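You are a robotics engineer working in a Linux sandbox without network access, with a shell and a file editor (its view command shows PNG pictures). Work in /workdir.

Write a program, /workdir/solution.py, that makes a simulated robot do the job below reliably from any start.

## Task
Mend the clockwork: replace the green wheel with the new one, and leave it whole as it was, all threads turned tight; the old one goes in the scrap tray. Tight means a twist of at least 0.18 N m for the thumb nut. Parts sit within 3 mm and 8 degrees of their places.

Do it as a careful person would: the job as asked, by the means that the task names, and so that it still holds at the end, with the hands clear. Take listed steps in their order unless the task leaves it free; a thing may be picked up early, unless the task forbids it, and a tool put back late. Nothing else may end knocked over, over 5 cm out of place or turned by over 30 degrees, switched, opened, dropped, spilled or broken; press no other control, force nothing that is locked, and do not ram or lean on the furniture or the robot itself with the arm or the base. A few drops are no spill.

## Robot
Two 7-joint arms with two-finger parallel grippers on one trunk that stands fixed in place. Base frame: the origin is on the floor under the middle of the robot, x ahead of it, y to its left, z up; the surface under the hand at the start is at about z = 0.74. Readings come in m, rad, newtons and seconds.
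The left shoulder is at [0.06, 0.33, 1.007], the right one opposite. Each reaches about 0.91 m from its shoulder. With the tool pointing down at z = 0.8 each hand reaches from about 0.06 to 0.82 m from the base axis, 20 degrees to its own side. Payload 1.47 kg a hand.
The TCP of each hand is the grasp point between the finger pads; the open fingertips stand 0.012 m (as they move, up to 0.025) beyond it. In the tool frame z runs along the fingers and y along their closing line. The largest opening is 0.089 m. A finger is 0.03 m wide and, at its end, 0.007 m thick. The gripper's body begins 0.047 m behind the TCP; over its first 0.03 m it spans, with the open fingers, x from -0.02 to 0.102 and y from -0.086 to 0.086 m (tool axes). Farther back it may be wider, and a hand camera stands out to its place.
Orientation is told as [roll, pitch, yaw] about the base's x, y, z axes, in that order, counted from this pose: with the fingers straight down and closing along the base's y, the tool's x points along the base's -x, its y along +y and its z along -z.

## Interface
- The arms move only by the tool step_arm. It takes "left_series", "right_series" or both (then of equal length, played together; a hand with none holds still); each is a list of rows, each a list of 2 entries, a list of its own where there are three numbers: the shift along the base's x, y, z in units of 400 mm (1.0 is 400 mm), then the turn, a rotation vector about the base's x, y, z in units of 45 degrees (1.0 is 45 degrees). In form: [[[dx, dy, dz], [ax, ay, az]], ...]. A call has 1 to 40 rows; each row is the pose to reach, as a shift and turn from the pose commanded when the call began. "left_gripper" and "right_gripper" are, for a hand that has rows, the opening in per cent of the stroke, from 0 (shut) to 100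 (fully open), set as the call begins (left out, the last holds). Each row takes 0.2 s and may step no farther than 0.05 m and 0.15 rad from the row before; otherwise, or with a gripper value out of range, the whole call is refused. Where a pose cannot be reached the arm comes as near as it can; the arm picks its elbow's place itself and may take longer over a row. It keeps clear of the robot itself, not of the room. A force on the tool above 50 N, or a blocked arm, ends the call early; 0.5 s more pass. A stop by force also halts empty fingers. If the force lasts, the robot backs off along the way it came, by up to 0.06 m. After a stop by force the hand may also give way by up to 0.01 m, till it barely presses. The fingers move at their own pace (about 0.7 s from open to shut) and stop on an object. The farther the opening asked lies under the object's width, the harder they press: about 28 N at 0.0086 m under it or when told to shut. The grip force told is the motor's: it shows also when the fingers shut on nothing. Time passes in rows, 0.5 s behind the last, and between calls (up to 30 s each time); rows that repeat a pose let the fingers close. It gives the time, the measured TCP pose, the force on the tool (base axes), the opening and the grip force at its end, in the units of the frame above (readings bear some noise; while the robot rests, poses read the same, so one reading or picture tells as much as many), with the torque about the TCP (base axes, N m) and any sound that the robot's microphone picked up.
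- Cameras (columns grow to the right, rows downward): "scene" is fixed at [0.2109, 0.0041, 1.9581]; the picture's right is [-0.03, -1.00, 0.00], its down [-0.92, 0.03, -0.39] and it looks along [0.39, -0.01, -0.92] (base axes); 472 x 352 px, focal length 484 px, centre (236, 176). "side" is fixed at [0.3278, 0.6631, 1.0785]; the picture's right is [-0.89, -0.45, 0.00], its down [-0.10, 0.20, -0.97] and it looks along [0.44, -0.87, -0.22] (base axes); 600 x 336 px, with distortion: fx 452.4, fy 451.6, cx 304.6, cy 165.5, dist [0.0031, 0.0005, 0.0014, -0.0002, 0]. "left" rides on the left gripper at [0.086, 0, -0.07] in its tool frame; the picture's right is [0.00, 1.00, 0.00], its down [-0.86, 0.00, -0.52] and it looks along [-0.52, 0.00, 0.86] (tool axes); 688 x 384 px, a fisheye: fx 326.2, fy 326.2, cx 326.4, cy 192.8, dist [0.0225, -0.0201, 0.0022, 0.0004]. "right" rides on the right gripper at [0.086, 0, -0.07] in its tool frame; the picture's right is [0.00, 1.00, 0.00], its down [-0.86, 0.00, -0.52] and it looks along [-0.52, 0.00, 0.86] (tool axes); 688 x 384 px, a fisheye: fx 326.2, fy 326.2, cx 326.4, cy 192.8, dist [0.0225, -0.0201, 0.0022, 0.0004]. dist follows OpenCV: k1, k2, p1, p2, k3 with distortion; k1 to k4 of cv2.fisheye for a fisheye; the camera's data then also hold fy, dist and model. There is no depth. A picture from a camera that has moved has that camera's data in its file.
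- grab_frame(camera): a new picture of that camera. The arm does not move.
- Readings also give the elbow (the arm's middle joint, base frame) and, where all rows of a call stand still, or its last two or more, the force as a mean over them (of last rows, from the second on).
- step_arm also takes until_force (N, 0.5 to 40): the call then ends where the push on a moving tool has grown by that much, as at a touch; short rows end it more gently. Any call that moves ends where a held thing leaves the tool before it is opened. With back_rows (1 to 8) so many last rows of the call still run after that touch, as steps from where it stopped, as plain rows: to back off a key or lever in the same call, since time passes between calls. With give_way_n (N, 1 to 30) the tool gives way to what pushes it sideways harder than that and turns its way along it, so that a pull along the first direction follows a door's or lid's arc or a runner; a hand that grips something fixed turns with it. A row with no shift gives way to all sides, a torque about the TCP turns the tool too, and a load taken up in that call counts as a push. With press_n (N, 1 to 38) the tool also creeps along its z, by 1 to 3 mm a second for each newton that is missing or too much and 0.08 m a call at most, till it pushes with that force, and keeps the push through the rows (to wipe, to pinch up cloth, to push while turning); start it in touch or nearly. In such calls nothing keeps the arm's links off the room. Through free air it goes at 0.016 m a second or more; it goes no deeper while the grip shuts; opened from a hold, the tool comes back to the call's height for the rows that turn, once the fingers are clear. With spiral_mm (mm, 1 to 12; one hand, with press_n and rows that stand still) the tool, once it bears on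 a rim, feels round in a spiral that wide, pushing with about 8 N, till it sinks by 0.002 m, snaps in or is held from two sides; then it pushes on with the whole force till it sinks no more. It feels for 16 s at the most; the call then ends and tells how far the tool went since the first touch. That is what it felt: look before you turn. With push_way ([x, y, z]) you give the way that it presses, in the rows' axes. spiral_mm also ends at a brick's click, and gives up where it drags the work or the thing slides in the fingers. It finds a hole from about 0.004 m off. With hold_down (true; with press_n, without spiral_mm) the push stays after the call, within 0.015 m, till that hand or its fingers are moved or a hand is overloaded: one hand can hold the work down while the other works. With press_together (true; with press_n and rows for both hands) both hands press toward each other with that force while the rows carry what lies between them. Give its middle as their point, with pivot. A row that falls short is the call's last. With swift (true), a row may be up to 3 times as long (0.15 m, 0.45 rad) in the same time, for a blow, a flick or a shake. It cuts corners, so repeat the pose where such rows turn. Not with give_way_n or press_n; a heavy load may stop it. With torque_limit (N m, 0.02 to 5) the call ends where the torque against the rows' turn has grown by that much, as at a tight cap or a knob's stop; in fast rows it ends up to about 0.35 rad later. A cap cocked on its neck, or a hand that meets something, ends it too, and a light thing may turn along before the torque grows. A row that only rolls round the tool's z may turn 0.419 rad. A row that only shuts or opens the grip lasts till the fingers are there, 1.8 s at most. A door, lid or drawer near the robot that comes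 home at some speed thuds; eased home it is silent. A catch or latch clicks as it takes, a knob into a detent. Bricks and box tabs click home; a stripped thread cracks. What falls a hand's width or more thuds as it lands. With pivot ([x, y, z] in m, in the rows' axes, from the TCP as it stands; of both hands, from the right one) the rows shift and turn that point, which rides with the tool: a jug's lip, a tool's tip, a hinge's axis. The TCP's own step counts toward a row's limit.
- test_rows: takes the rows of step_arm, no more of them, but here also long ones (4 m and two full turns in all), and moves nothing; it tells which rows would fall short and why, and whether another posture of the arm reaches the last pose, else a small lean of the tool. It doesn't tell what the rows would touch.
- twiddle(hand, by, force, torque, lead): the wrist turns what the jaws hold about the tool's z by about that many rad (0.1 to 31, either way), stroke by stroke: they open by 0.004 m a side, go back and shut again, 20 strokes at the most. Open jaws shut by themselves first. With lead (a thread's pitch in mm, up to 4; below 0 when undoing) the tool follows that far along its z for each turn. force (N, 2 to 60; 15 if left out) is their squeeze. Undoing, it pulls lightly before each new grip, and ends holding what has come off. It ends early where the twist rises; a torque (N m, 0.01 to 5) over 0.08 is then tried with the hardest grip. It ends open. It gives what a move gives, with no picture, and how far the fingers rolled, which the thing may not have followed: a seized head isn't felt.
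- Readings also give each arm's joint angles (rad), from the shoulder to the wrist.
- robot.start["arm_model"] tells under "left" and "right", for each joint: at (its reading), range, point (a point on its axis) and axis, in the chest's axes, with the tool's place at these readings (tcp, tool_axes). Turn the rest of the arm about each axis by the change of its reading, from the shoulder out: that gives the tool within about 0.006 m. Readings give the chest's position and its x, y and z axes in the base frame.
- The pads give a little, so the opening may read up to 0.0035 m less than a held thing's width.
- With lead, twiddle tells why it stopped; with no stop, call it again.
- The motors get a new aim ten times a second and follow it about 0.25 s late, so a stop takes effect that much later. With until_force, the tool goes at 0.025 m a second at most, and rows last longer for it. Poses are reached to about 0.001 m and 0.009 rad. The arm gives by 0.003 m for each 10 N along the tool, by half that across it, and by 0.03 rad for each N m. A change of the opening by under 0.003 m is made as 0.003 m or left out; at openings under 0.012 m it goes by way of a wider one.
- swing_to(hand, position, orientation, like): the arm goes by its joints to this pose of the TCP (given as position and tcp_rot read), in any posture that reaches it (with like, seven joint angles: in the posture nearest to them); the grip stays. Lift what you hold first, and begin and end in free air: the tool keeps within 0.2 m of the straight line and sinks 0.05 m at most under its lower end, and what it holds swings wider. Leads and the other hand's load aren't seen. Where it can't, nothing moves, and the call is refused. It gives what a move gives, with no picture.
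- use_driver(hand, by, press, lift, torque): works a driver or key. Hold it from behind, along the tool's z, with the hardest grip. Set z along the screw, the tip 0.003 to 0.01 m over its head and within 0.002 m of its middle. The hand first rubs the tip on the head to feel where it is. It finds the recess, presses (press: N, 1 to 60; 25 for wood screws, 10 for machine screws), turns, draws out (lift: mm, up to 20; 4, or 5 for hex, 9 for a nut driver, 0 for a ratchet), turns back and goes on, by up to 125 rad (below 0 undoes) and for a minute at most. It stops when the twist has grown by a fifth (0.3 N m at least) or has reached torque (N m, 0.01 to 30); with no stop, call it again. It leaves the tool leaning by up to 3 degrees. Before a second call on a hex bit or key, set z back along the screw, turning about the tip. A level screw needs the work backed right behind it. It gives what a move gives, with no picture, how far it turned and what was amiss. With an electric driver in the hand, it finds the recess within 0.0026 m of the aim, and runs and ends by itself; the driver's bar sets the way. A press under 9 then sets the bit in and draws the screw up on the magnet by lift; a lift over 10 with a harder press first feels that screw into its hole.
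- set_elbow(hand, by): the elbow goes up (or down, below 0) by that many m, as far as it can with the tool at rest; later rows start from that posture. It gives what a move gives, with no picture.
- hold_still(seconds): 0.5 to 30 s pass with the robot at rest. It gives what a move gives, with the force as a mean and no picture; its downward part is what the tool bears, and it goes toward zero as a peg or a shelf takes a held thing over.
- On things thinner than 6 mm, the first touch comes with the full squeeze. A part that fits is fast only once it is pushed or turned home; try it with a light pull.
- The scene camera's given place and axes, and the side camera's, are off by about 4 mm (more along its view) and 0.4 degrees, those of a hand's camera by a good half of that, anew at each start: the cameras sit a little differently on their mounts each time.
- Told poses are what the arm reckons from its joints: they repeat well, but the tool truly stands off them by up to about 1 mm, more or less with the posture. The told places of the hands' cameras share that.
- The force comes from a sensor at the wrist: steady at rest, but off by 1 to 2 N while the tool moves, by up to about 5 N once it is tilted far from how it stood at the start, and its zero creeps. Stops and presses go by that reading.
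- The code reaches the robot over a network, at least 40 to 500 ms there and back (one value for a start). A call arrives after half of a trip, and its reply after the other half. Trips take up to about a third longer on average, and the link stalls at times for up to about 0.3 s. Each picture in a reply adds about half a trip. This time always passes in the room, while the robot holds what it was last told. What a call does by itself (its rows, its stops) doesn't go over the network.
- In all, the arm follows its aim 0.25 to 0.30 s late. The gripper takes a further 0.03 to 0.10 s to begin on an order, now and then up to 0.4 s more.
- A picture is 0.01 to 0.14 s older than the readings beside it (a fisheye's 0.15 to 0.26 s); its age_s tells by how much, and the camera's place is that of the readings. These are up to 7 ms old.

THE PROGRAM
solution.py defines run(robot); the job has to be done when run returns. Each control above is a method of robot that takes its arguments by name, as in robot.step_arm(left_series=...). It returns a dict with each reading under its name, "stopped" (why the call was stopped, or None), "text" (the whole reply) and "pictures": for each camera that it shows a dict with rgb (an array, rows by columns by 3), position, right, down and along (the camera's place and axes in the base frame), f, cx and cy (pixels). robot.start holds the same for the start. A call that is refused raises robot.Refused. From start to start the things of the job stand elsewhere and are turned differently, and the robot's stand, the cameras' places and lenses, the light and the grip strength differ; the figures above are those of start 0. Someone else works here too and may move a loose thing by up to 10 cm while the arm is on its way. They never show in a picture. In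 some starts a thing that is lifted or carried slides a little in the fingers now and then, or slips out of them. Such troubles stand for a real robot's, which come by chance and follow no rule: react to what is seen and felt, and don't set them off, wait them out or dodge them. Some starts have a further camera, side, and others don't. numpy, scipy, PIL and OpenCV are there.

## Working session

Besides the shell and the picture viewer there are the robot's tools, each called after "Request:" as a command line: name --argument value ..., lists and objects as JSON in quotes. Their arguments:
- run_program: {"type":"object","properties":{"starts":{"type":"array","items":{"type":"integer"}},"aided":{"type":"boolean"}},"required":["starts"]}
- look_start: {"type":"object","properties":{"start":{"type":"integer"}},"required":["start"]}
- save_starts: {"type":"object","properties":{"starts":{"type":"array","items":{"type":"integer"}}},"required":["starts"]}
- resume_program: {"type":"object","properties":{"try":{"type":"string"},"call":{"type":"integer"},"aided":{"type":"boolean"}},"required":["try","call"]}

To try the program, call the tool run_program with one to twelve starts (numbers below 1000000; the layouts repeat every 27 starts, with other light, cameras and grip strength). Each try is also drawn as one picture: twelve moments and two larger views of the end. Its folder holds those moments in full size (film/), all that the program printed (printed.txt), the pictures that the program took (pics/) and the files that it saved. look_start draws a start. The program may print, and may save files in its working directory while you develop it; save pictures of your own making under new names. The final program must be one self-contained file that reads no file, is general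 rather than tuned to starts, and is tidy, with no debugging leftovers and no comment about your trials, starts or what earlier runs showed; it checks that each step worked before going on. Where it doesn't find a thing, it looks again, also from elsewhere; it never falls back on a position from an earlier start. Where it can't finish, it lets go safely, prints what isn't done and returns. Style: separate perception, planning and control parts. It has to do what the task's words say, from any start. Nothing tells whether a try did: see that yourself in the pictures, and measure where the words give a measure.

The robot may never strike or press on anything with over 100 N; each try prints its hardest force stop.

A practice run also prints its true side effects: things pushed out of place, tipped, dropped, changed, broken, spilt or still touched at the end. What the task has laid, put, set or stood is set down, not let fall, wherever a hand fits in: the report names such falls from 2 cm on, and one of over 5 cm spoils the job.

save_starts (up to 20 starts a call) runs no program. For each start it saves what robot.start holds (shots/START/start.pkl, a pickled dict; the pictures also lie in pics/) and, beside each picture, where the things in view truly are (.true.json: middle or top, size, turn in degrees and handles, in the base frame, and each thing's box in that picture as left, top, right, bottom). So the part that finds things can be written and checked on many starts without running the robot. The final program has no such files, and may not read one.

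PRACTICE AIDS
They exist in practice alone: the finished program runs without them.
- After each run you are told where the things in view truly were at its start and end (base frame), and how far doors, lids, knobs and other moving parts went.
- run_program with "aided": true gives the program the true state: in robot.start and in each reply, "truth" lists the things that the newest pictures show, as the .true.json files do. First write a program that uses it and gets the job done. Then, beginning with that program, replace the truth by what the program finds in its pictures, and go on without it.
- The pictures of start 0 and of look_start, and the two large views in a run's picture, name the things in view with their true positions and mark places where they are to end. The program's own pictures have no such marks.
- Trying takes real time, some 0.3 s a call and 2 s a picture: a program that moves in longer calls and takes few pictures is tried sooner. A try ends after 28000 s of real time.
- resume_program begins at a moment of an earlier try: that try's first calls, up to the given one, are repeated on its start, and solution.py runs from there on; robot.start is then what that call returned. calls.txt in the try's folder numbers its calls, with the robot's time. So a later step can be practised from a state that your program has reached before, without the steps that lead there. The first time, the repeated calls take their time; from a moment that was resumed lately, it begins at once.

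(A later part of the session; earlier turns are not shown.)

```bash
cd /workdir && ls -la . src src_old dev && wc -l src/* && cat build.sh && cat src/a_head.py src/b_shapes.py
```

```text
.:
total 7112
drwxr-xr-x  9 agent agent    4096 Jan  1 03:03 .
drwxr-xr-x 22 root  root     4096 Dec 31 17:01 ..
-rwxr-xr-x  1 agent agent     161 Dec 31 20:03 build.sh
drwxr-xr-x  2 agent agent    4096 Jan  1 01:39 dev
-rw-r--r--  1 agent agent   97200 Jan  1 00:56 guess.pkl
-rw-r--r--  1 agent agent 2407835 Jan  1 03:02 m1.png
-rw-r--r--  1 agent agent 2915575 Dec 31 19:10 m2.png
-rw-r--r--  1 agent agent 1623360 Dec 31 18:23 m3.png
-rw-r--r--  1 agent agent     568 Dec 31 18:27 mont.py
drwxr-xr-x  2 agent agent    4096 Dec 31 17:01 pics
-rw-r--r--  1 agent agent    8600 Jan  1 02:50 poses.pkl
drwxr-xr-x 46 agent agent    4096 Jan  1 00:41 runs
drwxr-xr-x 29 agent agent    4096 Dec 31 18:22 shots
-rw-r--r--  1 agent agent   65474 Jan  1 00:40 solution.py
drwxr-xr-x  2 agent agent    4096 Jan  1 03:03 src
drwxr-xr-x  2 agent agent    4096 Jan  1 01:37 src_old
drwxr-xr-x  3 agent agent    4096 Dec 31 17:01 start0
-rw-r--r--  1 agent agent     716 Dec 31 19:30 t1.py
-rw-r--r--  1 agent agent     375 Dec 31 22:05 t10.py
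-rw-r--r--  1 agent agent     368 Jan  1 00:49 t11.py
-rw-r--r--  1 agent agent    1175 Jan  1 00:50 t12.py
-rw-r--r--  1 agent agent     548 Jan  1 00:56 t13.py
-rw-r--r--  1 agent agent    1573 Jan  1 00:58 t14.py
-rw-r--r--  1 agent agent     456 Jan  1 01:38 t15.py
-rw-r--r--  1 agent agent     249 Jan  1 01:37 t16.py
-rw-r--r--  1 agent agent     906 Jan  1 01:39 t17.py
-rw-r--r--  1 agent agent     906 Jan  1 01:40 t18.py
-rw-r--r--  1 agent agent    1207 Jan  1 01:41 t19.py
-rw-r--r--  1 agent agent    2574 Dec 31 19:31 t2.py
-rw-r--r--  1 agent agent     264 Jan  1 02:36 t20.py
-rw-r--r--  1 agent agent    1190 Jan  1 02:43 t21.py
-rw-r--r--  1 agent agent     948 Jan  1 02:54 t22.py
-rw-r--r--  1 agent agent    1348 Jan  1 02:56 t23.py
-rw-r--r--  1 agent agent     469 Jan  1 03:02 t24.py
-rw-r--r--  1 agent agent    1713 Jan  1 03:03 t25.py
-rw-r--r--  1 agent agent     450 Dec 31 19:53 t3.py
-rw-r--r--  1 agent agent     701 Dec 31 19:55 t4.py
-rw-r--r--  1 agent agent    1082 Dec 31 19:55 t5.py
-rw-r--r--  1 agent agent     879 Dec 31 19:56 t6.py
-rw-r--r--  1 agent agent    1762 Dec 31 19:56 t7.py
-rw-r--r--  1 agent agent    1771 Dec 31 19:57 t8.py
-rw-r--r--  1 agent agent     248 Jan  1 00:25 t9.py
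-rw-r--r--  1 agent agent     686 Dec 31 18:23 tab.py
-rw-r--r--  1 agent agent     711 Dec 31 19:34 tab2.py

dev:
total 92
drwxr-xr-x 2 agent agent 4096 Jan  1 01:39 .
drwxr-xr-x 9 agent agent 4096 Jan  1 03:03 ..
-rw-r--r-- 1 agent agent 2814 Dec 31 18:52 base.py
-rw-r--r-- 1 agent agent  711 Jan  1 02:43 cases.py
-rw-r--r-- 1 agent agent 2684 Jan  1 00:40 drops.py
-rw-r--r-- 1 agent agent 1284 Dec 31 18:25 e1.py
-rw-r--r-- 1 agent agent  999 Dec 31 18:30 e2.py
-rw-r--r-- 1 agent agent  307 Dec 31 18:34 e3.py
-rw-r--r-- 1 agent agent 1313 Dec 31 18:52 e4.py
-rw-r--r-- 1 agent agent 2685 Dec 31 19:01 e5.py
-rw-r--r-- 1 agent agent 3555 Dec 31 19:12 e6.py
-rw-r--r-- 1 agent agent 1713 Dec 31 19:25 e7.py
-rw-r--r-- 1 agent agent 1534 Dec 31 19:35 e8.py
-rw-r--r-- 1 agent agent 1080 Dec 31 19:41 e9.py
-rw-r--r-- 1 agent agent 1578 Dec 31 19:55 load.py
-rw-r--r-- 1 agent agent 4026 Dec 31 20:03 log.py
-rw-r--r-- 1 agent agent 1057 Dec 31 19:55 mounts.pkl
-rw-r--r-- 1 agent agent 2249 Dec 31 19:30 p0.py
-rw-r--r-- 1 agent agent 4690 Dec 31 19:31 p1.py
-rw-r--r-- 1 agent agent 1788 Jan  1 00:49 runv.py
-rw-r--r-- 1 agent agent 7257 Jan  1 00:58 solid.py

src:
total 96
drwxr-xr-x 2 agent agent  4096 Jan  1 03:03 .
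drwxr-xr-x 9 agent agent  4096 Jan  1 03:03 ..
-rw-r--r-- 1 agent agent  3647 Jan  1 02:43 a_head.py
-rw-r--r-- 1 agent agent 13637 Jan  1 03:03 b_shapes.py
-rw-r--r-- 1 agent agent 13110 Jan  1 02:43 c_see.py
-rw-r--r-- 1 agent agent  7931 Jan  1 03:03 c_solid.py
-rw-r--r-- 1 agent agent 13504 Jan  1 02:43 d_plan.py
-rw-r--r-- 1 agent agent  6938 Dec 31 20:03 e_control.py
-rw-r--r-- 1 agent agent 19676 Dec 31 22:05 f_job.py

src_old:
total 76
drwxr-xr-x 2 agent agent  4096 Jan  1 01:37 .
drwxr-xr-x 9 agent agent  4096 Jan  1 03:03 ..
-rw-r--r-- 1 agent agent  2660 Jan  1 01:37 a_head.py
-rw-r--r-- 1 agent agent  5863 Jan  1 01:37 b_shapes.py
-rw-r--r-- 1 agent agent 16959 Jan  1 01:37 c_see.py
-rw-r--r-- 1 agent agent  6668 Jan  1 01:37 d_plan.py
-rw-r--r-- 1 agent agent  6938 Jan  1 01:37 e_control.py
-rw-r--r-- 1 agent agent 19676 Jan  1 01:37 f_job.py
  122 src/a_head.py
  289 src/b_shapes.py
  260 src/c_see.py
  137 src/c_solid.py
  261 src/d_plan.py
  149 src/e_control.py
  425 src/f_job.py
 1643 total
#!/bin/sh
cd /workdir; cat src/[a-f]_*.py > solution.py; [ "$1" = clean ] || cat dev/log.py $2 >> solution.py; python3 -c "import solution" && wc -l solution.py
"""Mend the clockwork: swap the green wheel for the new one and screw the clock together again.

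Parts of this file: geometry, the things' shapes, perception, planning, control, the job.
"""
import copy
from dataclasses import dataclass, field
from functools import cached_property, reduce
from itertools import islice, product

import cv2
import numpy as np
from scipy.ndimage import gaussian_filter1d, maximum_filter
from scipy.spatial.transform import Rotation

TABLE = 0.74
UP = np.array([0.0, 0.0, 1.0])


# ======================================================================== geometry

def unit(v):
    v = np.asarray(v, float)
    return v / np.maximum(np.linalg.norm(v, axis=-1, keepdims=True), 1e-12)


def turn(rotvec):
    return Rotation.from_rotvec(rotvec).as_matrix()


def wrap(angle):
    return (angle + np.pi) % (2 * np.pi) - np.pi


def gap(a, b):
    """Level distance between two places."""
    return np.linalg.norm(np.asarray(a)[..., :2] - np.asarray(b)[..., :2], axis=-1)


def ramp(x, low, high):
    return np.clip((x - low) / (high - low), 0, 1)


def lattice(*ticks):
    """All points with these values along x, y and z."""
    return np.stack(np.meshgrid(*ticks, indexing="ij"), -1).reshape(-1, len(ticks))


def directions(count):
    """Unit vectors spread evenly over the sphere."""
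    z = 1 - (2 * np.arange(count) + 1) / count
    angle = np.arange(count) * np.pi * (3 - np.sqrt(5))
    return np.c_[np.sqrt(1 - z ** 2) * np.cos(angle), np.sqrt(1 - z ** 2) * np.sin(angle), z]


def angle_between(axes, other):
    return Rotation.from_matrix(axes @ other.T).magnitude()


def leaning(axis):
    """The shortest turn that takes the upright to that axis."""
    return turn(unit(np.cross(UP, axis) + (1e-9, 0, 0)) * np.arccos(np.clip(axis[2], -1, 1)))


class Pose:
    """A place and a turn. Every frame here has its z up when the thing stands upright."""

    def __init__(self, at=(0, 0, 0), axes=np.eye(3)):
        self.at = np.array(at, float)
        self.axes = np.array(axes, float)

    @staticmethod
    def level(at, yaw=0.0):
        return Pose(at, turn(yaw * UP))

    def __matmul__(self, other):
        return Pose(self.outward(other.at), self.axes @ other.axes)

    def inverse(self):
        return Pose(-self.at @ self.axes, self.axes.T)

    def outward(self, points):
        return np.asarray(points) @ self.axes.T + self.at

    def inward(self, points):
        return (np.asarray(points) - self.at) @ self.axes

    def nudged(self, change):
        """Shifted along and turned about its own axes."""
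        return self @ Pose(change[:3], turn(change[3:6]))

    def shifted(self, by):
        return Pose(self.at + by, self.axes)

    def at_height(self, z):
        return Pose([*self.at[:2], z], self.axes)

    def upright(self):
        return Pose.level(self.at, self.yaw)

    @property
    def yaw(self):
        return np.arctan2(self.axes[1, 0] - self.axes[0, 1], self.axes[0, 0] + self.axes[1, 1])

    @property
    def tilt(self):
        return np.arccos(np.clip(self.axes[2, 2], -1, 1))


def behind_box(eye, points, low, high):
    """Which points an axis-aligned box hides from the eye."""
    ray = points - eye
    ray = np.where(np.abs(ray) < 1e-9, 1e-9, ray)
    a, b = (np.array(low) - eye) / ray, (np.array(high) - eye) / ray
    enter, leave = np.minimum(a, b).max(-1), np.maximum(a, b).min(-1)
    return (enter < leave) & (enter < 0.995) & (leave > 0)


def finger_length(opening):
    """How far the fingertips stand below the TCP."""
    return np.interp(opening, [0, 0.011, 0.027, 0.04, 0.053, 0.089], [0.024, 0.0247, 0.0249, 0.024, 0.022, 0.012])


# ======================================================================== the things' shapes

BRIGHTER = np.array([0.45, 0.4, 0.15])
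BLUER = np.array([0.0, 0.15, 0.85])
ANY_CHANGE = np.zeros(3)
BRASS, GREEN, STEEL, BLUE = range(4)


class Edges:
    """Points on a thing's edges: place, direction, outward normal, and the change of colour outward."""

    def __init__(self, at, along, out, tone):
        self.at = np.asarray(at, float)
        self.along, self.out, self.tone = (np.broadcast_to(v, self.at.shape).astype(float) for v in (along, out, tone))

    def fields(self):
        return self.at, self.along, self.out, self.tone

    def __getitem__(self, which):
        return Edges(*(values[which] for values in self.fields()))

    def __add__(self, other):
        return join([self, other])

    def facing(self, eye, slope):
        """Those whose wall below leans away from the eye by no more than that slope."""
        to_eye = eye - self.at
        return self[(to_eye * self.out).sum(1) > slope * np.abs(to_eye[:, 2])]

    def past(self, eye, low, high):
        return self[~behind_box(eye, self.at, low, high)]


def join(edges):
    return Edges(*(np.vstack(values) for values in zip(*(part.fields() for part in edges))))


def ring(centre, radius, count, tone=ANY_CHANGE):
    angle = (np.arange(count) + 0.5) * 2 * np.pi / count
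    out = np.c_[np.cos(angle), np.sin(angle), 0 * angle]
    return Edges(np.array(centre) + radius * out, np.cross(UP, out), out, tone)


def line(a, b, count, out, tone=ANY_CHANGE):
    return Edges(np.linspace(a, b, count), unit(np.subtract(b, a)), out, tone)


def signed_distance(*beyond):
    """The distance from a solid, given how far points stand out beyond each pair of its faces."""
    return np.sqrt(sum(np.maximum(d, 0) ** 2 for d in beyond)) + np.minimum(reduce(np.maximum, beyond), 0)


@dataclass(frozen=True)
class Drum:
    """An upright cylinder, or with a bore a tube."""
    radius: float
    bottom: float
    top: float
    material: int = BRASS
    bore: float = -1.0
    x: float = 0.0
    y: float = 0.0

    def distance(self, points):
        r, z = np.hypot(points[..., 0] - self.x, points[..., 1] - self.y), points[..., 2]
        return signed_distance(np.maximum(r - self.radius, self.bore - r), np.maximum(z - self.top, self.bottom - z))

    def creases(self):
        return join([ring((self.x, self.y, z), r, round(12 + 1200 * r))
                     for r in (self.radius, self.bore) if r > 0 for z in (self.bottom, self.top)])

    def flanks(self, eye):
        """The two lines at which the wall turns away from the eye."""
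        ray = eye - (self.x, self.y, self.top)
        aside = np.hypot(*ray[:2])
        count = int(500 * (self.top - self.bottom) * aside / np.linalg.norm(ray))
        if count < 3:
            return []
        angles = np.arctan2(ray[1], ray[0]) + np.array([1, -1]) * np.arccos(min(self.radius / aside, 1))
        out = np.repeat(np.c_[np.cos(angles), np.sin(angles), [0, 0]], count, 0)
        z = np.tile(np.linspace(self.top - 0.001, self.bottom + 0.001, count), 2)
        return [Edges(self.radius * out + z[:, None] * UP + (self.x, self.y, 0), UP, out, ANY_CHANGE)]

    def core(self):
        r = (self.radius + max(self.bore, 0)) / 2
        levels = np.linspace(self.top, self.bottom, 2 + round((self.top - self.bottom) / 0.005))[1:-1]
        return np.vstack([ring((self.x, self.y, z), r, round(1400 * r)).at for z in levels])


@dataclass(frozen=True)
class Slab:
    """A box along the axes."""
    low: tuple
    high: tuple
    material: int = BRASS

    def distance(self, points):
        return signed_distance(*np.moveaxis(np.maximum(points - self.high, self.low - points), -1, 0))

    def creases(self):
        middle, half = np.add(self.high, self.low) / 2, np.subtract(self.high, self.low) / 2
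        return join([line(middle + half * (side - way), middle + half * (side + way), 3 + round(500 * half @ way), side)
                     for way in np.eye(3) for side in lattice(*[(0,) if k else (-1, 1) for k in way])])

    def flanks(self, eye):
        return []

    def core(self):
        return lattice(*[np.linspace(a, b, 2 + max(round((b - a) / 0.008), 1))[1:-1] for a, b in zip(self.low, self.high)])


class Solid:
    """A thing made of drums and slabs."""

    def __init__(self, *pieces):
        self.pieces = pieces

    def distance(self, points):
        return np.min([piece.distance(points) for piece in self.pieces], axis=0)

    @cached_property
    def creases(self):
        creases = join([piece.creases() for piece in self.pieces])
        return creases[sum(piece.distance(creases.at) < 1e-4 for piece in self.pieces) == 1]

    @cached_property
    def core(self):
        """Points inside the thing, and the material at each."""
        cores = [piece.core() for piece in self.pieces]
        return np.vstack(cores), np.repeat([piece.material for piece in self.pieces], [len(core) for core in cores])

    def edges(self, eye):
        """The edges that the thing itself does not hide from the eye."""
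        edges = join([self.creases] + [flank for piece in self.pieces for flank in piece.flanks(eye)])
        steps = np.r_[0.0008, 0.002, np.arange(0.004, 0.04, 0.003)][:, None]
        return edges[self.distance(edges.at[:, None] + steps * unit(eye - edges.at)[:, None]).min(1) > -0.0002]


class Scene:
    """The table and the solids that are known to stand on it, each with its pose."""

    def __init__(self, things):
        self.things = things

    def room(self, points):
        """The distance from the things alone."""
        return np.min([solid.distance(pose.inward(points)) for solid, pose in self.things], axis=0)

    def distance(self, points):
        return np.minimum(self.room(points), points[..., 2] - TABLE)

    def hides(self, eye, points):
        steps = np.arange(0.004, 0.1, 0.003)[:, None]
        return self.distance(points[:, None] + steps * unit(eye - points)[:, None]).min(1) < 0


class Clock:
    """Origin on the table under the middle pin; the bridge runs along y, the dial lies toward +x."""
    base = (-0.052, 0.112, 0.105)
    plate = (-0.0449, 0.1045, 0.098)
    plate_top = 0.026
    dial, dial_radius = (0.0685, 0.0, 0.032), 0.0312
    steel_pin, middle_pin, barrel_pin, stud = -0.034, 0.0, 0.038, 0.081
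    bridge_top, pin_top, stud_top, nut_top = 0.073, 0.072, 0.084, 0.088
    solid = Solid(Slab((-0.052, -0.105, 0), (0.112, 0.105, 0.023)), Slab((-0.0449, -0.098, 0.023), (0.1045, 0.098, 0.026)),
                  Drum(0.033, 0.026, 0.032, x=0.0685), Drum(0.019, 0.026, 0.038, x=0.064, y=-0.065), Drum(0.01, 0.038, 0.047, x=0.064, y=-0.065),
                  Drum(0.032, 0.028, 0.032, y=0.038), Drum(0.027, 0.032, 0.039, y=0.038), Drum(0.005, 0.039, 0.064, y=0.038), Drum(0.0065, 0.064, 0.067, y=0.038),
                  *[Drum(0.002, 0.026, 0.072, y=y) for y in (-0.034, 0.0, 0.038)],
                  *[Drum(0.0025, 0.068, 0.084, y=y) for y in (-0.081, 0.081)],
                  *[Drum(0.006, 0.026, 0.068, y=y) for y in (-0.081, 0.081)])

    @classmethod
    def edges(cls, eye):
        (front, back, side), z = cls.plate, cls.plate_top
        rim = join([line((front, -0.09, z), (front, 0.09, z), 40, (-1, 0, 0), -BRIGHTER),
                    line((back, -0.09, z), (back, 0.09, z), 40, (1, 0, 0), -BRIGHTER),
                    line((-0.04, side, z), (0.1, side, z), 30, (0, 1, 0), -BRIGHTER),
                    line((-0.04, -side, z), (0.1, -side, z), 30, (0, -1, 0), -BRIGHTER)])
        rim = rim.facing(eye, -0.35).past(eye, (0.028, -0.085, 0.03), (0.1, 0.032, 0.06))
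        edges = rim + ring(cls.dial, cls.dial_radius, 70, -BLUER)
        edges = edges.past(eye, (-0.014, -0.097, 0.06), (0.014, 0.097, 0.09))
        edges = edges.past(eye, (-0.027, -0.06, 0.03), (0.027, 0.07, 0.055))
        for y in (cls.stud, -cls.stud):
            edges = edges.past(eye, (-0.008, y - 0.008, 0.03), (0.008, y + 0.008, 0.07))
        return edges

    @classmethod
    def whole_edges(cls, eye):
        """With the pivot holes of the bridge and the bores of the nuts."""
        holes = [ring((0, y, cls.bridge_top), 0.0029, 12, BRIGHTER) for y in (cls.steel_pin, cls.middle_pin, cls.barrel_pin)]
        holes += [ring((0, y, cls.nut_top), 0.003, 12, BRIGHTER) for y in (cls.stud, -cls.stud)]
        return cls.edges(eye) + join(holes).past(eye, (-0.008, 0.008, 0.073), (0.008, 0.03, 0.087))


class Tray:
    """Origin on the table under its middle."""
    side, rim, floor = 0.13, 0.022, 0.004
    solid = Solid(Slab((-0.065, -0.065, 0), (0.065, 0.065, 0.004)),
                  *[Slab((x - 0.003, -0.065, 0), (x + 0.003, 0.065, 0.022)) for x in (-0.064, 0.064)],
                  *[Slab((-0.065, y - 0.003, 0), (0.065, y + 0.003, 0.022)) for y in (-0.064, 0.064)])


def pinches_round(width, *levels):
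    return [((0, 0, z), way, width) for z in levels for way in ring(UP, 1, 36).out]


def pinches_along(way, width, *middles):
    return [(middle, sign * np.array(way), width) for middle in middles for sign in (1, -1)]


class Shape:
    """What is known of a kind of part. Its origin is in the middle of its top.

    width, grip_depth: its usual grip from above. travel: how far it slides down its pin.
    pinches: all ways to grip it, each as the middle between the pads, the closing line and the width.
    tipping: the tilts past which it falls into its next way of lying. telling: the least score of a true sighting.
    """
    round, outline, tries = True, np.zeros((1, 3)), 40
    attitudes = [leaning(axis) for axis in directions(220)]


class Wheel(Shape):
    """A hub, a spoked disc that far below the hub's top, and a pinion."""
    height, width, bore, rim = 0.041, 0.014, 0.0026, 0.0048
    travel, tipping, telling = Clock.pin_top - Clock.plate_top, (0.31, 1.55, 2.8), 0.34

    def __init__(self, radius, disc, grip_depth, material):
        self.radius, self.disc, self.grip_depth, self.material = radius, disc, grip_depth, material
        self.middle = np.array([0, 0, -disc - 0.002])
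        self.solid = Solid(Drum(self.width / 2, -disc, 0, material, self.bore),
                           Drum(radius - 0.0002, -disc - 0.004, -disc, material, radius - self.rim),
                           Drum(0.0069, -self.height, -disc - 0.004, STEEL, self.bore))
        self.pinches = (pinches_round(self.width, -0.004) + pinches_round(2 * radius - 0.001, self.middle[2])
                        + pinches_round(0.0138, 0.005 - self.height))

    def edges(self, eye):
        hub, window = self.width / 2, self.radius - self.rim
        upper = ring((0, 0, -self.disc), window, 90).past(eye, (-hub, -hub, -self.disc), (hub, hub, 0))
        return upper + ring((0, 0, 0), hub, 30) + ring((0, 0, 0), self.bore, 30, BRIGHTER)


class Nut(Shape):
    """A knurled head over a short collar."""
    radius, height, width, bore, grip_depth, material = 0.013, 0.015, 0.0255, 0.003, 0.0118, BRASS
    pitch, thread, travel = 0.001, 0.006, Clock.stud_top - Clock.bridge_top
    middle, tipping, telling = np.array([0, 0, -0.0055]), (1.15, 2.05), 0.44
    solid = Solid(Drum(0.0126, -0.011, 0, BRASS, bore), Drum(0.007, -height, -0.011, BRASS, bore))
    pinches = pinches_round(width, -0.003, -0.008) + pinches_along(UP, height, (0, 0, -height / 2))

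    @classmethod
    def edges(cls, eye):
        return ring((0, 0, 0), 0.0126, 50) + ring((0, 0, 0), cls.bore, 30, BRIGHTER)


class Bridge(Shape):
    """A long strip under a blue block, by which it is held; x runs toward the nearer end."""
    radius, height, width, grip_depth, travel, material = 0.012, 0.018, 0.015, 0.011, 0.016, BLUE
    block, plate, ends, half_width = 0.019, -0.013, (-0.113, 0.075), 0.01
    round, outline, tries = False, np.linspace((ends[0], 0, 0), (ends[1], 0, 0), 11), 4
    middle, tipping, telling = np.array([0, 0, -0.0065]), (1.1, 2.6), 0.45
    attitudes = Rotation.from_euler("xyz", lattice((0, 103, 180, -103), range(-24, 25, 8), range(0, 360, 6)), degrees=True).as_matrix()
    solid = Solid(Slab((-0.011, -width / 2, plate), (0.011, width / 2, 0), BLUE),
                  Slab((ends[0], -half_width, -height), (ends[1], half_width, plate)))
    pinches = (pinches_along((0, 1, 0), width, (0, 0, -0.005)) + pinches_along((1, 0, 0), 0.022, (0, 0, -0.004))
               + pinches_along((0, 1, 0), 2 * half_width, *lattice((-0.045, -0.018, 0.015), [0], [-0.0155]))
               + pinches_along(UP, height + plate, *lattice((-0.05, -0.03, 0.03), [0], [-0.0155])))

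    @classmethod
    def edges(cls, eye):
        (far, near), w, z = cls.ends, cls.half_width, cls.plate
        edges = [line((far + 0.004, side * w, z), (near - 0.004, side * w, z), 45, (0, side, 0)) for side in (1, -1)]
        edges += [line((x, -0.008, z), (x, 0.008, z), 10, (np.sign(x), 0, 0)) for x in cls.ends]
        edges += [ring((y - cls.block, 0, z), 0.0029, 16)
                  for y in (-Clock.stud, Clock.steel_pin, Clock.middle_pin, Clock.barrel_pin, Clock.stud)]
        return join(edges).past(eye, (-0.011, -0.008, z), (0.011, 0.008, 0))


class OverturnedBridge(Bridge):
    """The bridge on its back, where the strip hides the block."""
    material, middle, tries = BRASS, np.array([0, 0, -0.0155]), 40
    attitudes = Rotation.from_euler("xyz", lattice([180], (-9, 0, 9), range(0, 360, 4)), degrees=True).as_matrix()


BRASS_WHEEL = Wheel(radius=0.026, disc=0.017, grip_depth=0.012, material=BRASS)
GREEN_WHEEL = Wheel(radius=0.026, disc=0.017, grip_depth=0.012, material=GREEN)
STEEL_WHEEL = Wheel(radius=0.023, disc=0.011, grip_depth=0.0088, material=STEEL)
STAND_TOP = 0.012
```

```bash
cd /workdir && cat src/c_see.py
```

```text
# ======================================================================== perception

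class View:
    """One picture with its camera; a hand's picture also knows where the fingers are and how the table's wood looks."""

    def __init__(self, picture, hand=None, opening=None, wood=None):
        self.rgb = picture["rgb"].astype(np.float32)
        self.level = float(np.median(self.rgb[::8, ::8, 1]))
        u, _, vt = np.linalg.svd(np.array([picture["right"], picture["down"], picture["along"]], float).T)
        self.camera = Pose(picture["position"], u @ vt)
        self.focal = np.array([picture["f"], picture.get("fy", picture["f"])])
        self.centre = np.array([picture["cx"], picture["cy"]]) - 0.5
        self.fisheye = picture.get("model") == "fisheye"
        self.dist = np.array(picture.get("dist", np.zeros(5)), float)
        self.hand, self.opening, self.wood = hand, opening, wood

    def mounted(self, error):
        """The same picture, with the camera corrected for how it sits on its mount."""
        view = copy.copy(self)
        view.camera = self.camera.nudged(error)
        return view

    def project(self, points):
        q = self.camera.inward(points)
        r = np.hypot(q[..., 0], q[..., 1]) + 1e-12
        k = self.dist
        if self.fisheye:
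            angle = np.arctan2(r, q[..., 2])
            s = angle ** 2
            scale = angle * (1 + s * (k[0] + s * (k[1] + s * (k[2] + s * k[3])))) / r
        else:
            depth = np.maximum(q[..., 2], 1e-3)
            s = (r / depth) ** 2
            scale = (1 + s * (k[0] + s * k[1])) / depth
        return q[..., :2] * scale[..., None] * self.focal + self.centre

    def pixel_size(self, point):
        return np.linalg.norm(point - self.camera.at) / self.focal[0]

    def shows(self, points):
        """Which points lie inside the picture and are not hidden by the fingers."""
        pixels = self.project(points)
        seen = np.all((pixels > 3) & (pixels < np.array(self.rgb.shape[1::-1]) - 4), axis=-1)
        if self.hand is None:
            return seen
        seen &= np.linalg.norm(pixels - self.centre, axis=-1) < 1.02 * self.focal[0]
        eye, points = self.hand.inward(self.camera.at), self.hand.inward(points)
        tip, inner = -finger_length(self.opening), self.opening / 2
        for x, y0, y1, z in ((0.0162, -0.0007, 0.0085, -0.0012), (0.0162, 0.001, 0.0165, 0.010), (0.0175, 0.001, 0.08, 0.034)):
            for low, high in ((inner + y0, inner + y1), (-inner - y1, -inner - y0)):
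                seen &= ~behind_box(eye, points, (-x, low, tip + z), (x, high, tip + z + 0.055))
        return seen

    def colours(self, points):
        pixels = self.project(np.atleast_2d(points)).astype(np.float32)
        grid = pixels.reshape(len(pixels), -1, 2)
        rgb = cv2.remap(self.rgb, grid[..., 0], grid[..., 1], cv2.INTER_LINEAR, borderMode=cv2.BORDER_REPLICATE)
        return rgb.reshape(*pixels.shape[:-1], 3)


class TopView:
    """A view redrawn as a map of one level plane; rows run along x and columns along y."""

    def __init__(self, view, centre, half, z, step):
        ticks = np.arange(-round(half / step), round(half / step) + 1) * step
        self.points = np.stack(np.meshgrid(centre[0] + ticks, centre[1] + ticks, [z], indexing="ij"), -1)[:, :, 0]
        self.step = step
        self.rgb = view.colours(self.points)
        self.seen = view.shows(self.points)
        self.level = view.level


@dataclass
class Fit:
    pose: Pose
    support: float
    count: int
    mount: np.ndarray


def trace_edges(view, edges, pose, span):
    """For each edge point: the nearest like edge across it in the picture, the way across, and its weight."""
    points = pose.outward(edges.at)
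    pixels = view.project(points)
    along = unit(view.project(points + 1e-4 * edges.along @ pose.axes.T) - pixels)
    across = np.c_[-along[:, 1], along[:, 0]]
    outward = view.project(points + 1e-4 * edges.out @ pose.axes.T) - pixels
    across *= np.where((outward * across).sum(1) < 0, -1, 1)[:, None]
    steps = np.arange(-span - 3, span + 3.01, 0.5)
    profile = 0
    for beside in (-1.2, 0, 1.2):
        grid = ((pixels + beside * along)[:, None] + steps[:, None] * across[:, None]).astype(np.float32)
        profile = profile + cv2.remap(view.rgb, grid[..., 0], grid[..., 1], cv2.INTER_LINEAR, borderMode=cv2.BORDER_REPLICATE) / 3
    slope = 2 * gaussian_filter1d(profile, 1.6, axis=1, order=1)
    change = np.where(edges.tone.any(1)[:, None], (slope * edges.tone[:, None]).sum(2), np.linalg.norm(slope, axis=2) / 1.4)
    inner, where = change[:, 1:-1], steps[1:-1]
    is_peak = (inner >= change[:, :-2]) & (inner > change[:, 2:]) & (np.abs(where) <= span)
    merit = is_peak * np.maximum(inner, 0) * np.exp(-0.5 * (where / (0.7 * span)) ** 2)
    rows, best = np.arange(len(merit)), merit.argmax(1) + 1
    before, top, after = (change[rows, best + k] for k in (-1, 0, 1))
    found = merit.max(1) > 0
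    offset = found * (steps[best] + 0.25 * (before - after) / np.minimum(before - 2 * top + after, -1e-6))
    weight = found * top ** 2 / (top ** 2 + (0.025 * view.level) ** 2)
    return pixels + offset[:, None] * across, across, weight


def fit_edges(views, model, guess, spread, spans):
    """Moves a thing's edges onto those in the views.

    spread is the doubt about the guess along and about its axes; six more values also free the camera's mount.
    spans are the search widths in pixels, round by round.
    """
    spread = np.maximum(spread, 1e-6)
    state = np.zeros(len(spread))

    def placed(state):
        return guess.nudged(state), [view.mounted(state[6:]) if len(state) > 6 else view for view in views]

    def misfit(state, traces):
        pose, cameras = placed(state)
        return np.concatenate([((cameras[k].project(pose.outward(at)) - pixels) * across).sum(1)
                               for k, at, pixels, across, _ in traces])

    for span in spans:
        pose, cameras = placed(state)
        traces = []
        for k, view in enumerate(cameras):
            edges = model(pose.inward(view.camera.at))
            edges = edges[view.shows(pose.outward(edges.at))]
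            if len(edges.at):
                traces.append((k, edges.at, *trace_edges(view, edges, pose, span)))
        if not traces:
            return Fit(guess, 0.0, 0, state[6:])
        weight = np.concatenate([trace[-1] for trace in traces])
        error = misfit(state, traces)
        slope = np.array([(misfit(state + 1e-5 * d, traces) - error) / 1e-5 for d in np.eye(len(state))]).T
        change = np.zeros(len(state))
        for scale in max(0.5, span / 5) * np.array([3, 3, 1, 1, 1, 1, 1, 1]):
            w = weight / (1 + ((error + slope @ change) / scale) ** 2)
            normal = slope.T @ (slope * w[:, None]) + np.diag(spread ** -2)
            change = -np.linalg.solve(normal, slope.T @ (w * error) + state / spread ** 2)
        state = state + change
    support = float((weight * (np.abs(error + slope @ change) < 1.0)).mean())
    return Fit(placed(state)[0], support, len(weight), state[6:])


def find_clock(view, centre, half, yaws, step):
    """Rough pose of the clock, by matching a sketch of its black base, brass plate and white dial."""
    top = TopView(view, centre, half + 0.15, TABLE + Clock.plate_top, step)
    if not top.seen.any():
        return None
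    image = np.where(top.seen[..., None], top.rgb, np.median(top.rgb[top.seen], axis=0)).astype(np.float32)
    cells = round(0.15 / step)
    grid = np.stack(np.meshgrid(*[np.arange(-cells, cells + 1) * step] * 2, [0], indexing="ij"), -1)[:, :, 0]
    middle = np.array([(Clock.base[0] + Clock.base[1]) / 2, 0, 0])
    best_score, best_pose = 0.35, None
    for yaw in yaws:
        local = Pose.level((0, 0, 0), yaw).inward(grid) + middle
        x, y = local[..., 0], np.abs(local[..., 1])
        sketch = np.full(grid.shape, (170, 125, 80), np.float32)
        for (front, back, side), colour in ((Clock.base, (25, 20, 18)), (Clock.plate, (135, 85, 25))):
            sketch[(x > front) & (x < back) & (y < side)] = colour
        sketch[gap(local, Clock.dial) < Clock.dial_radius] = (215, 190, 160)
        score = cv2.matchTemplate(image, cv2.GaussianBlur(sketch, (0, 0), 0.8), cv2.TM_CCOEFF_NORMED)
        row, column = np.unravel_index(score.argmax(), score.shape)
        if score[row, column] > best_score:
            place = [*top.points[row + cells, column + cells, :2], TABLE]
            best_score, best_pose = score[row, column], Pose.level(place, yaw) @ Pose(-middle)
    return best_pose


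def calibrate(views, rough, doubt):
    """The clock's pose and the camera's mounting error, from views of the whole clock at several turns of the hand."""
    spread = np.r_[doubt, doubt, 0.0002, 0.001, 0.001, 7 * doubt, [0.003] * 3, [0.006] * 3]
    return fit_edges(views, Clock.whole_edges, rough, spread, (12, 8, 5, 3, 2, 2))


def refit_clock(views, rough, doubt):
    """The pose of the clock, whole or not, from views of a camera that is already calibrated."""
    return fit_edges(views, Clock.edges, rough, (doubt, doubt, 0.0002, 0.001, 0.001, 7 * doubt), (12, 8, 5, 3, 2, 2))


def fit_clock(view, guess):
    return fit_edges([view], Clock.edges, guess, (0.001, 0.001, 0.0005, 0.001, 0.001, 0.002), (5, 3, 2, 2))


def wood_colour(views, centre):
    tops = [TopView(view, centre, 0.22, TABLE, 0.006) for view in views]
    return np.median(np.vstack([top.rgb[top.seen] / top.level for top in tops]), axis=0)


def find_tray(view, centre, half):
    """The pose of the red tray, if the view shows all of it."""
    top = TopView(view, centre, half + Tray.side, TABLE + Tray.rim / 2, 0.003)
    red, green, blue = np.moveaxis(cv2.GaussianBlur(top.rgb, (0, 0), 0.8) + 2, -1, 0)
    mask = (top.seen & (red > 1.8 * green) & (blue > 0.65 * green)).astype(np.uint8)
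    outlines = cv2.findContours(cv2.morphologyEx(mask, cv2.MORPH_OPEN, np.ones((3, 3), np.uint8)), cv2.RETR_EXTERNAL, cv2.CHAIN_APPROX_SIMPLE)[0]
    for outline in sorted(outlines, key=cv2.contourArea, reverse=True):
        (column, row), sides, angle = cv2.minAreaRect(outline)
        filled = cv2.contourArea(outline) / max(sides[0] * sides[1], 1)
        if filled > 0.6 and all(-0.02 < side * top.step - Tray.side < 0.03 for side in sides):
            place = top.points[0, 0, :2] + np.array([row, column]) * top.step
            return Pose.level([*place, TABLE], -np.radians(angle))
    return None


def fit_standing(view, shape, guess):
    """The pose of an upright part that stands within a few millimetres of the guess."""
    return fit_edges([view], shape.edges, guess, (0.002, 0.002, 0.0002, 0, 0, 0 if shape.round else 0.03), (7, 4, 2, 1.5))


def fit_lying(views, shape, guess):
    """The pose of a part in any attitude."""
    spread = (0.002, 0.002, 0.002, 0.1, 0.1, 0 if shape.round else 0.1)
    return fit_edges(views, shape.solid.edges, guess, spread, (4, 3, 2, 1.5) if shape.round else (12, 8, 5, 3, 2))


def fit_held(view, shape, guess):
    """The pose of a part in its usual grip, in which it may have slid or tipped."""
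    return fit_edges([view], shape.edges, guess, (0.003, 0.0005, 0.002, 0.005, 0.012, 0.01), (8, 5, 3, 2, 1.5))


def rise_on_pin(view, shape, seat):
    """How far above its seat a part stands on its pin or studs; None where it does not show there."""
    fits = [fit_edges([view], shape.edges, seat.shifted(rise * UP), (0.0004, 0.0004, 0.002, 0, 0, 0.004), (4, 3, 2, 1.5))
            for rise in np.arange(0, min(shape.travel, 0.026), 0.002)]
    best = max(fits, key=lambda fit: fit.support)
    return best.pose.at[2] - seat.at[2] if best.support > 0.4 else None


def green_in(view, tray):
    """Whether the green wheel shows inside the tray."""
    top = TopView(view, tray.at, Tray.side / 2 - 0.01, TABLE + 0.024, 0.002)
    return (top.seen & (top.rgb[..., 1] > 1.05 * top.rgb[..., 0])).sum() * top.step ** 2 > 0.0003


class Clutter:
    """How far from bare the table looks round a place: anything that stands on it shows by its edges."""

    def __init__(self, view, centre):
        top = TopView(view, centre, 0.34, TABLE, 0.002)
        seen = top.seen.astype(np.float32)[..., None]
        smooth = cv2.GaussianBlur(top.rgb * seen, (0, 0), 2) / np.maximum(cv2.GaussianBlur(seen, (0, 0), 2), 1e-3)[..., None]
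        slope = np.linalg.norm(np.gradient(np.log(smooth + 0.1 * view.level), axis=(0, 1)), axis=(0, 3))
        self.top, self.map = top, np.where(top.seen, slope, 0.3).astype(np.float32)

    def forbid(self, place):
        self.map[gap(self.top.points, place) < 0.02] = 1.0

    def within(self, radius):
        """A function that gives the worst clutter within the radius of each place."""
        size = 2 * round(radius / self.top.step) + 1
        worst = cv2.dilate(self.map, cv2.getStructuringElement(cv2.MORPH_ELLIPSE, (size, size)))

        def at(places):
            cells = np.round((places - self.top.points[0, 0])[..., :2] / self.top.step).astype(int)
            return worst[tuple(np.clip(cells, 0, len(worst) - 1).T)]
        return at
```

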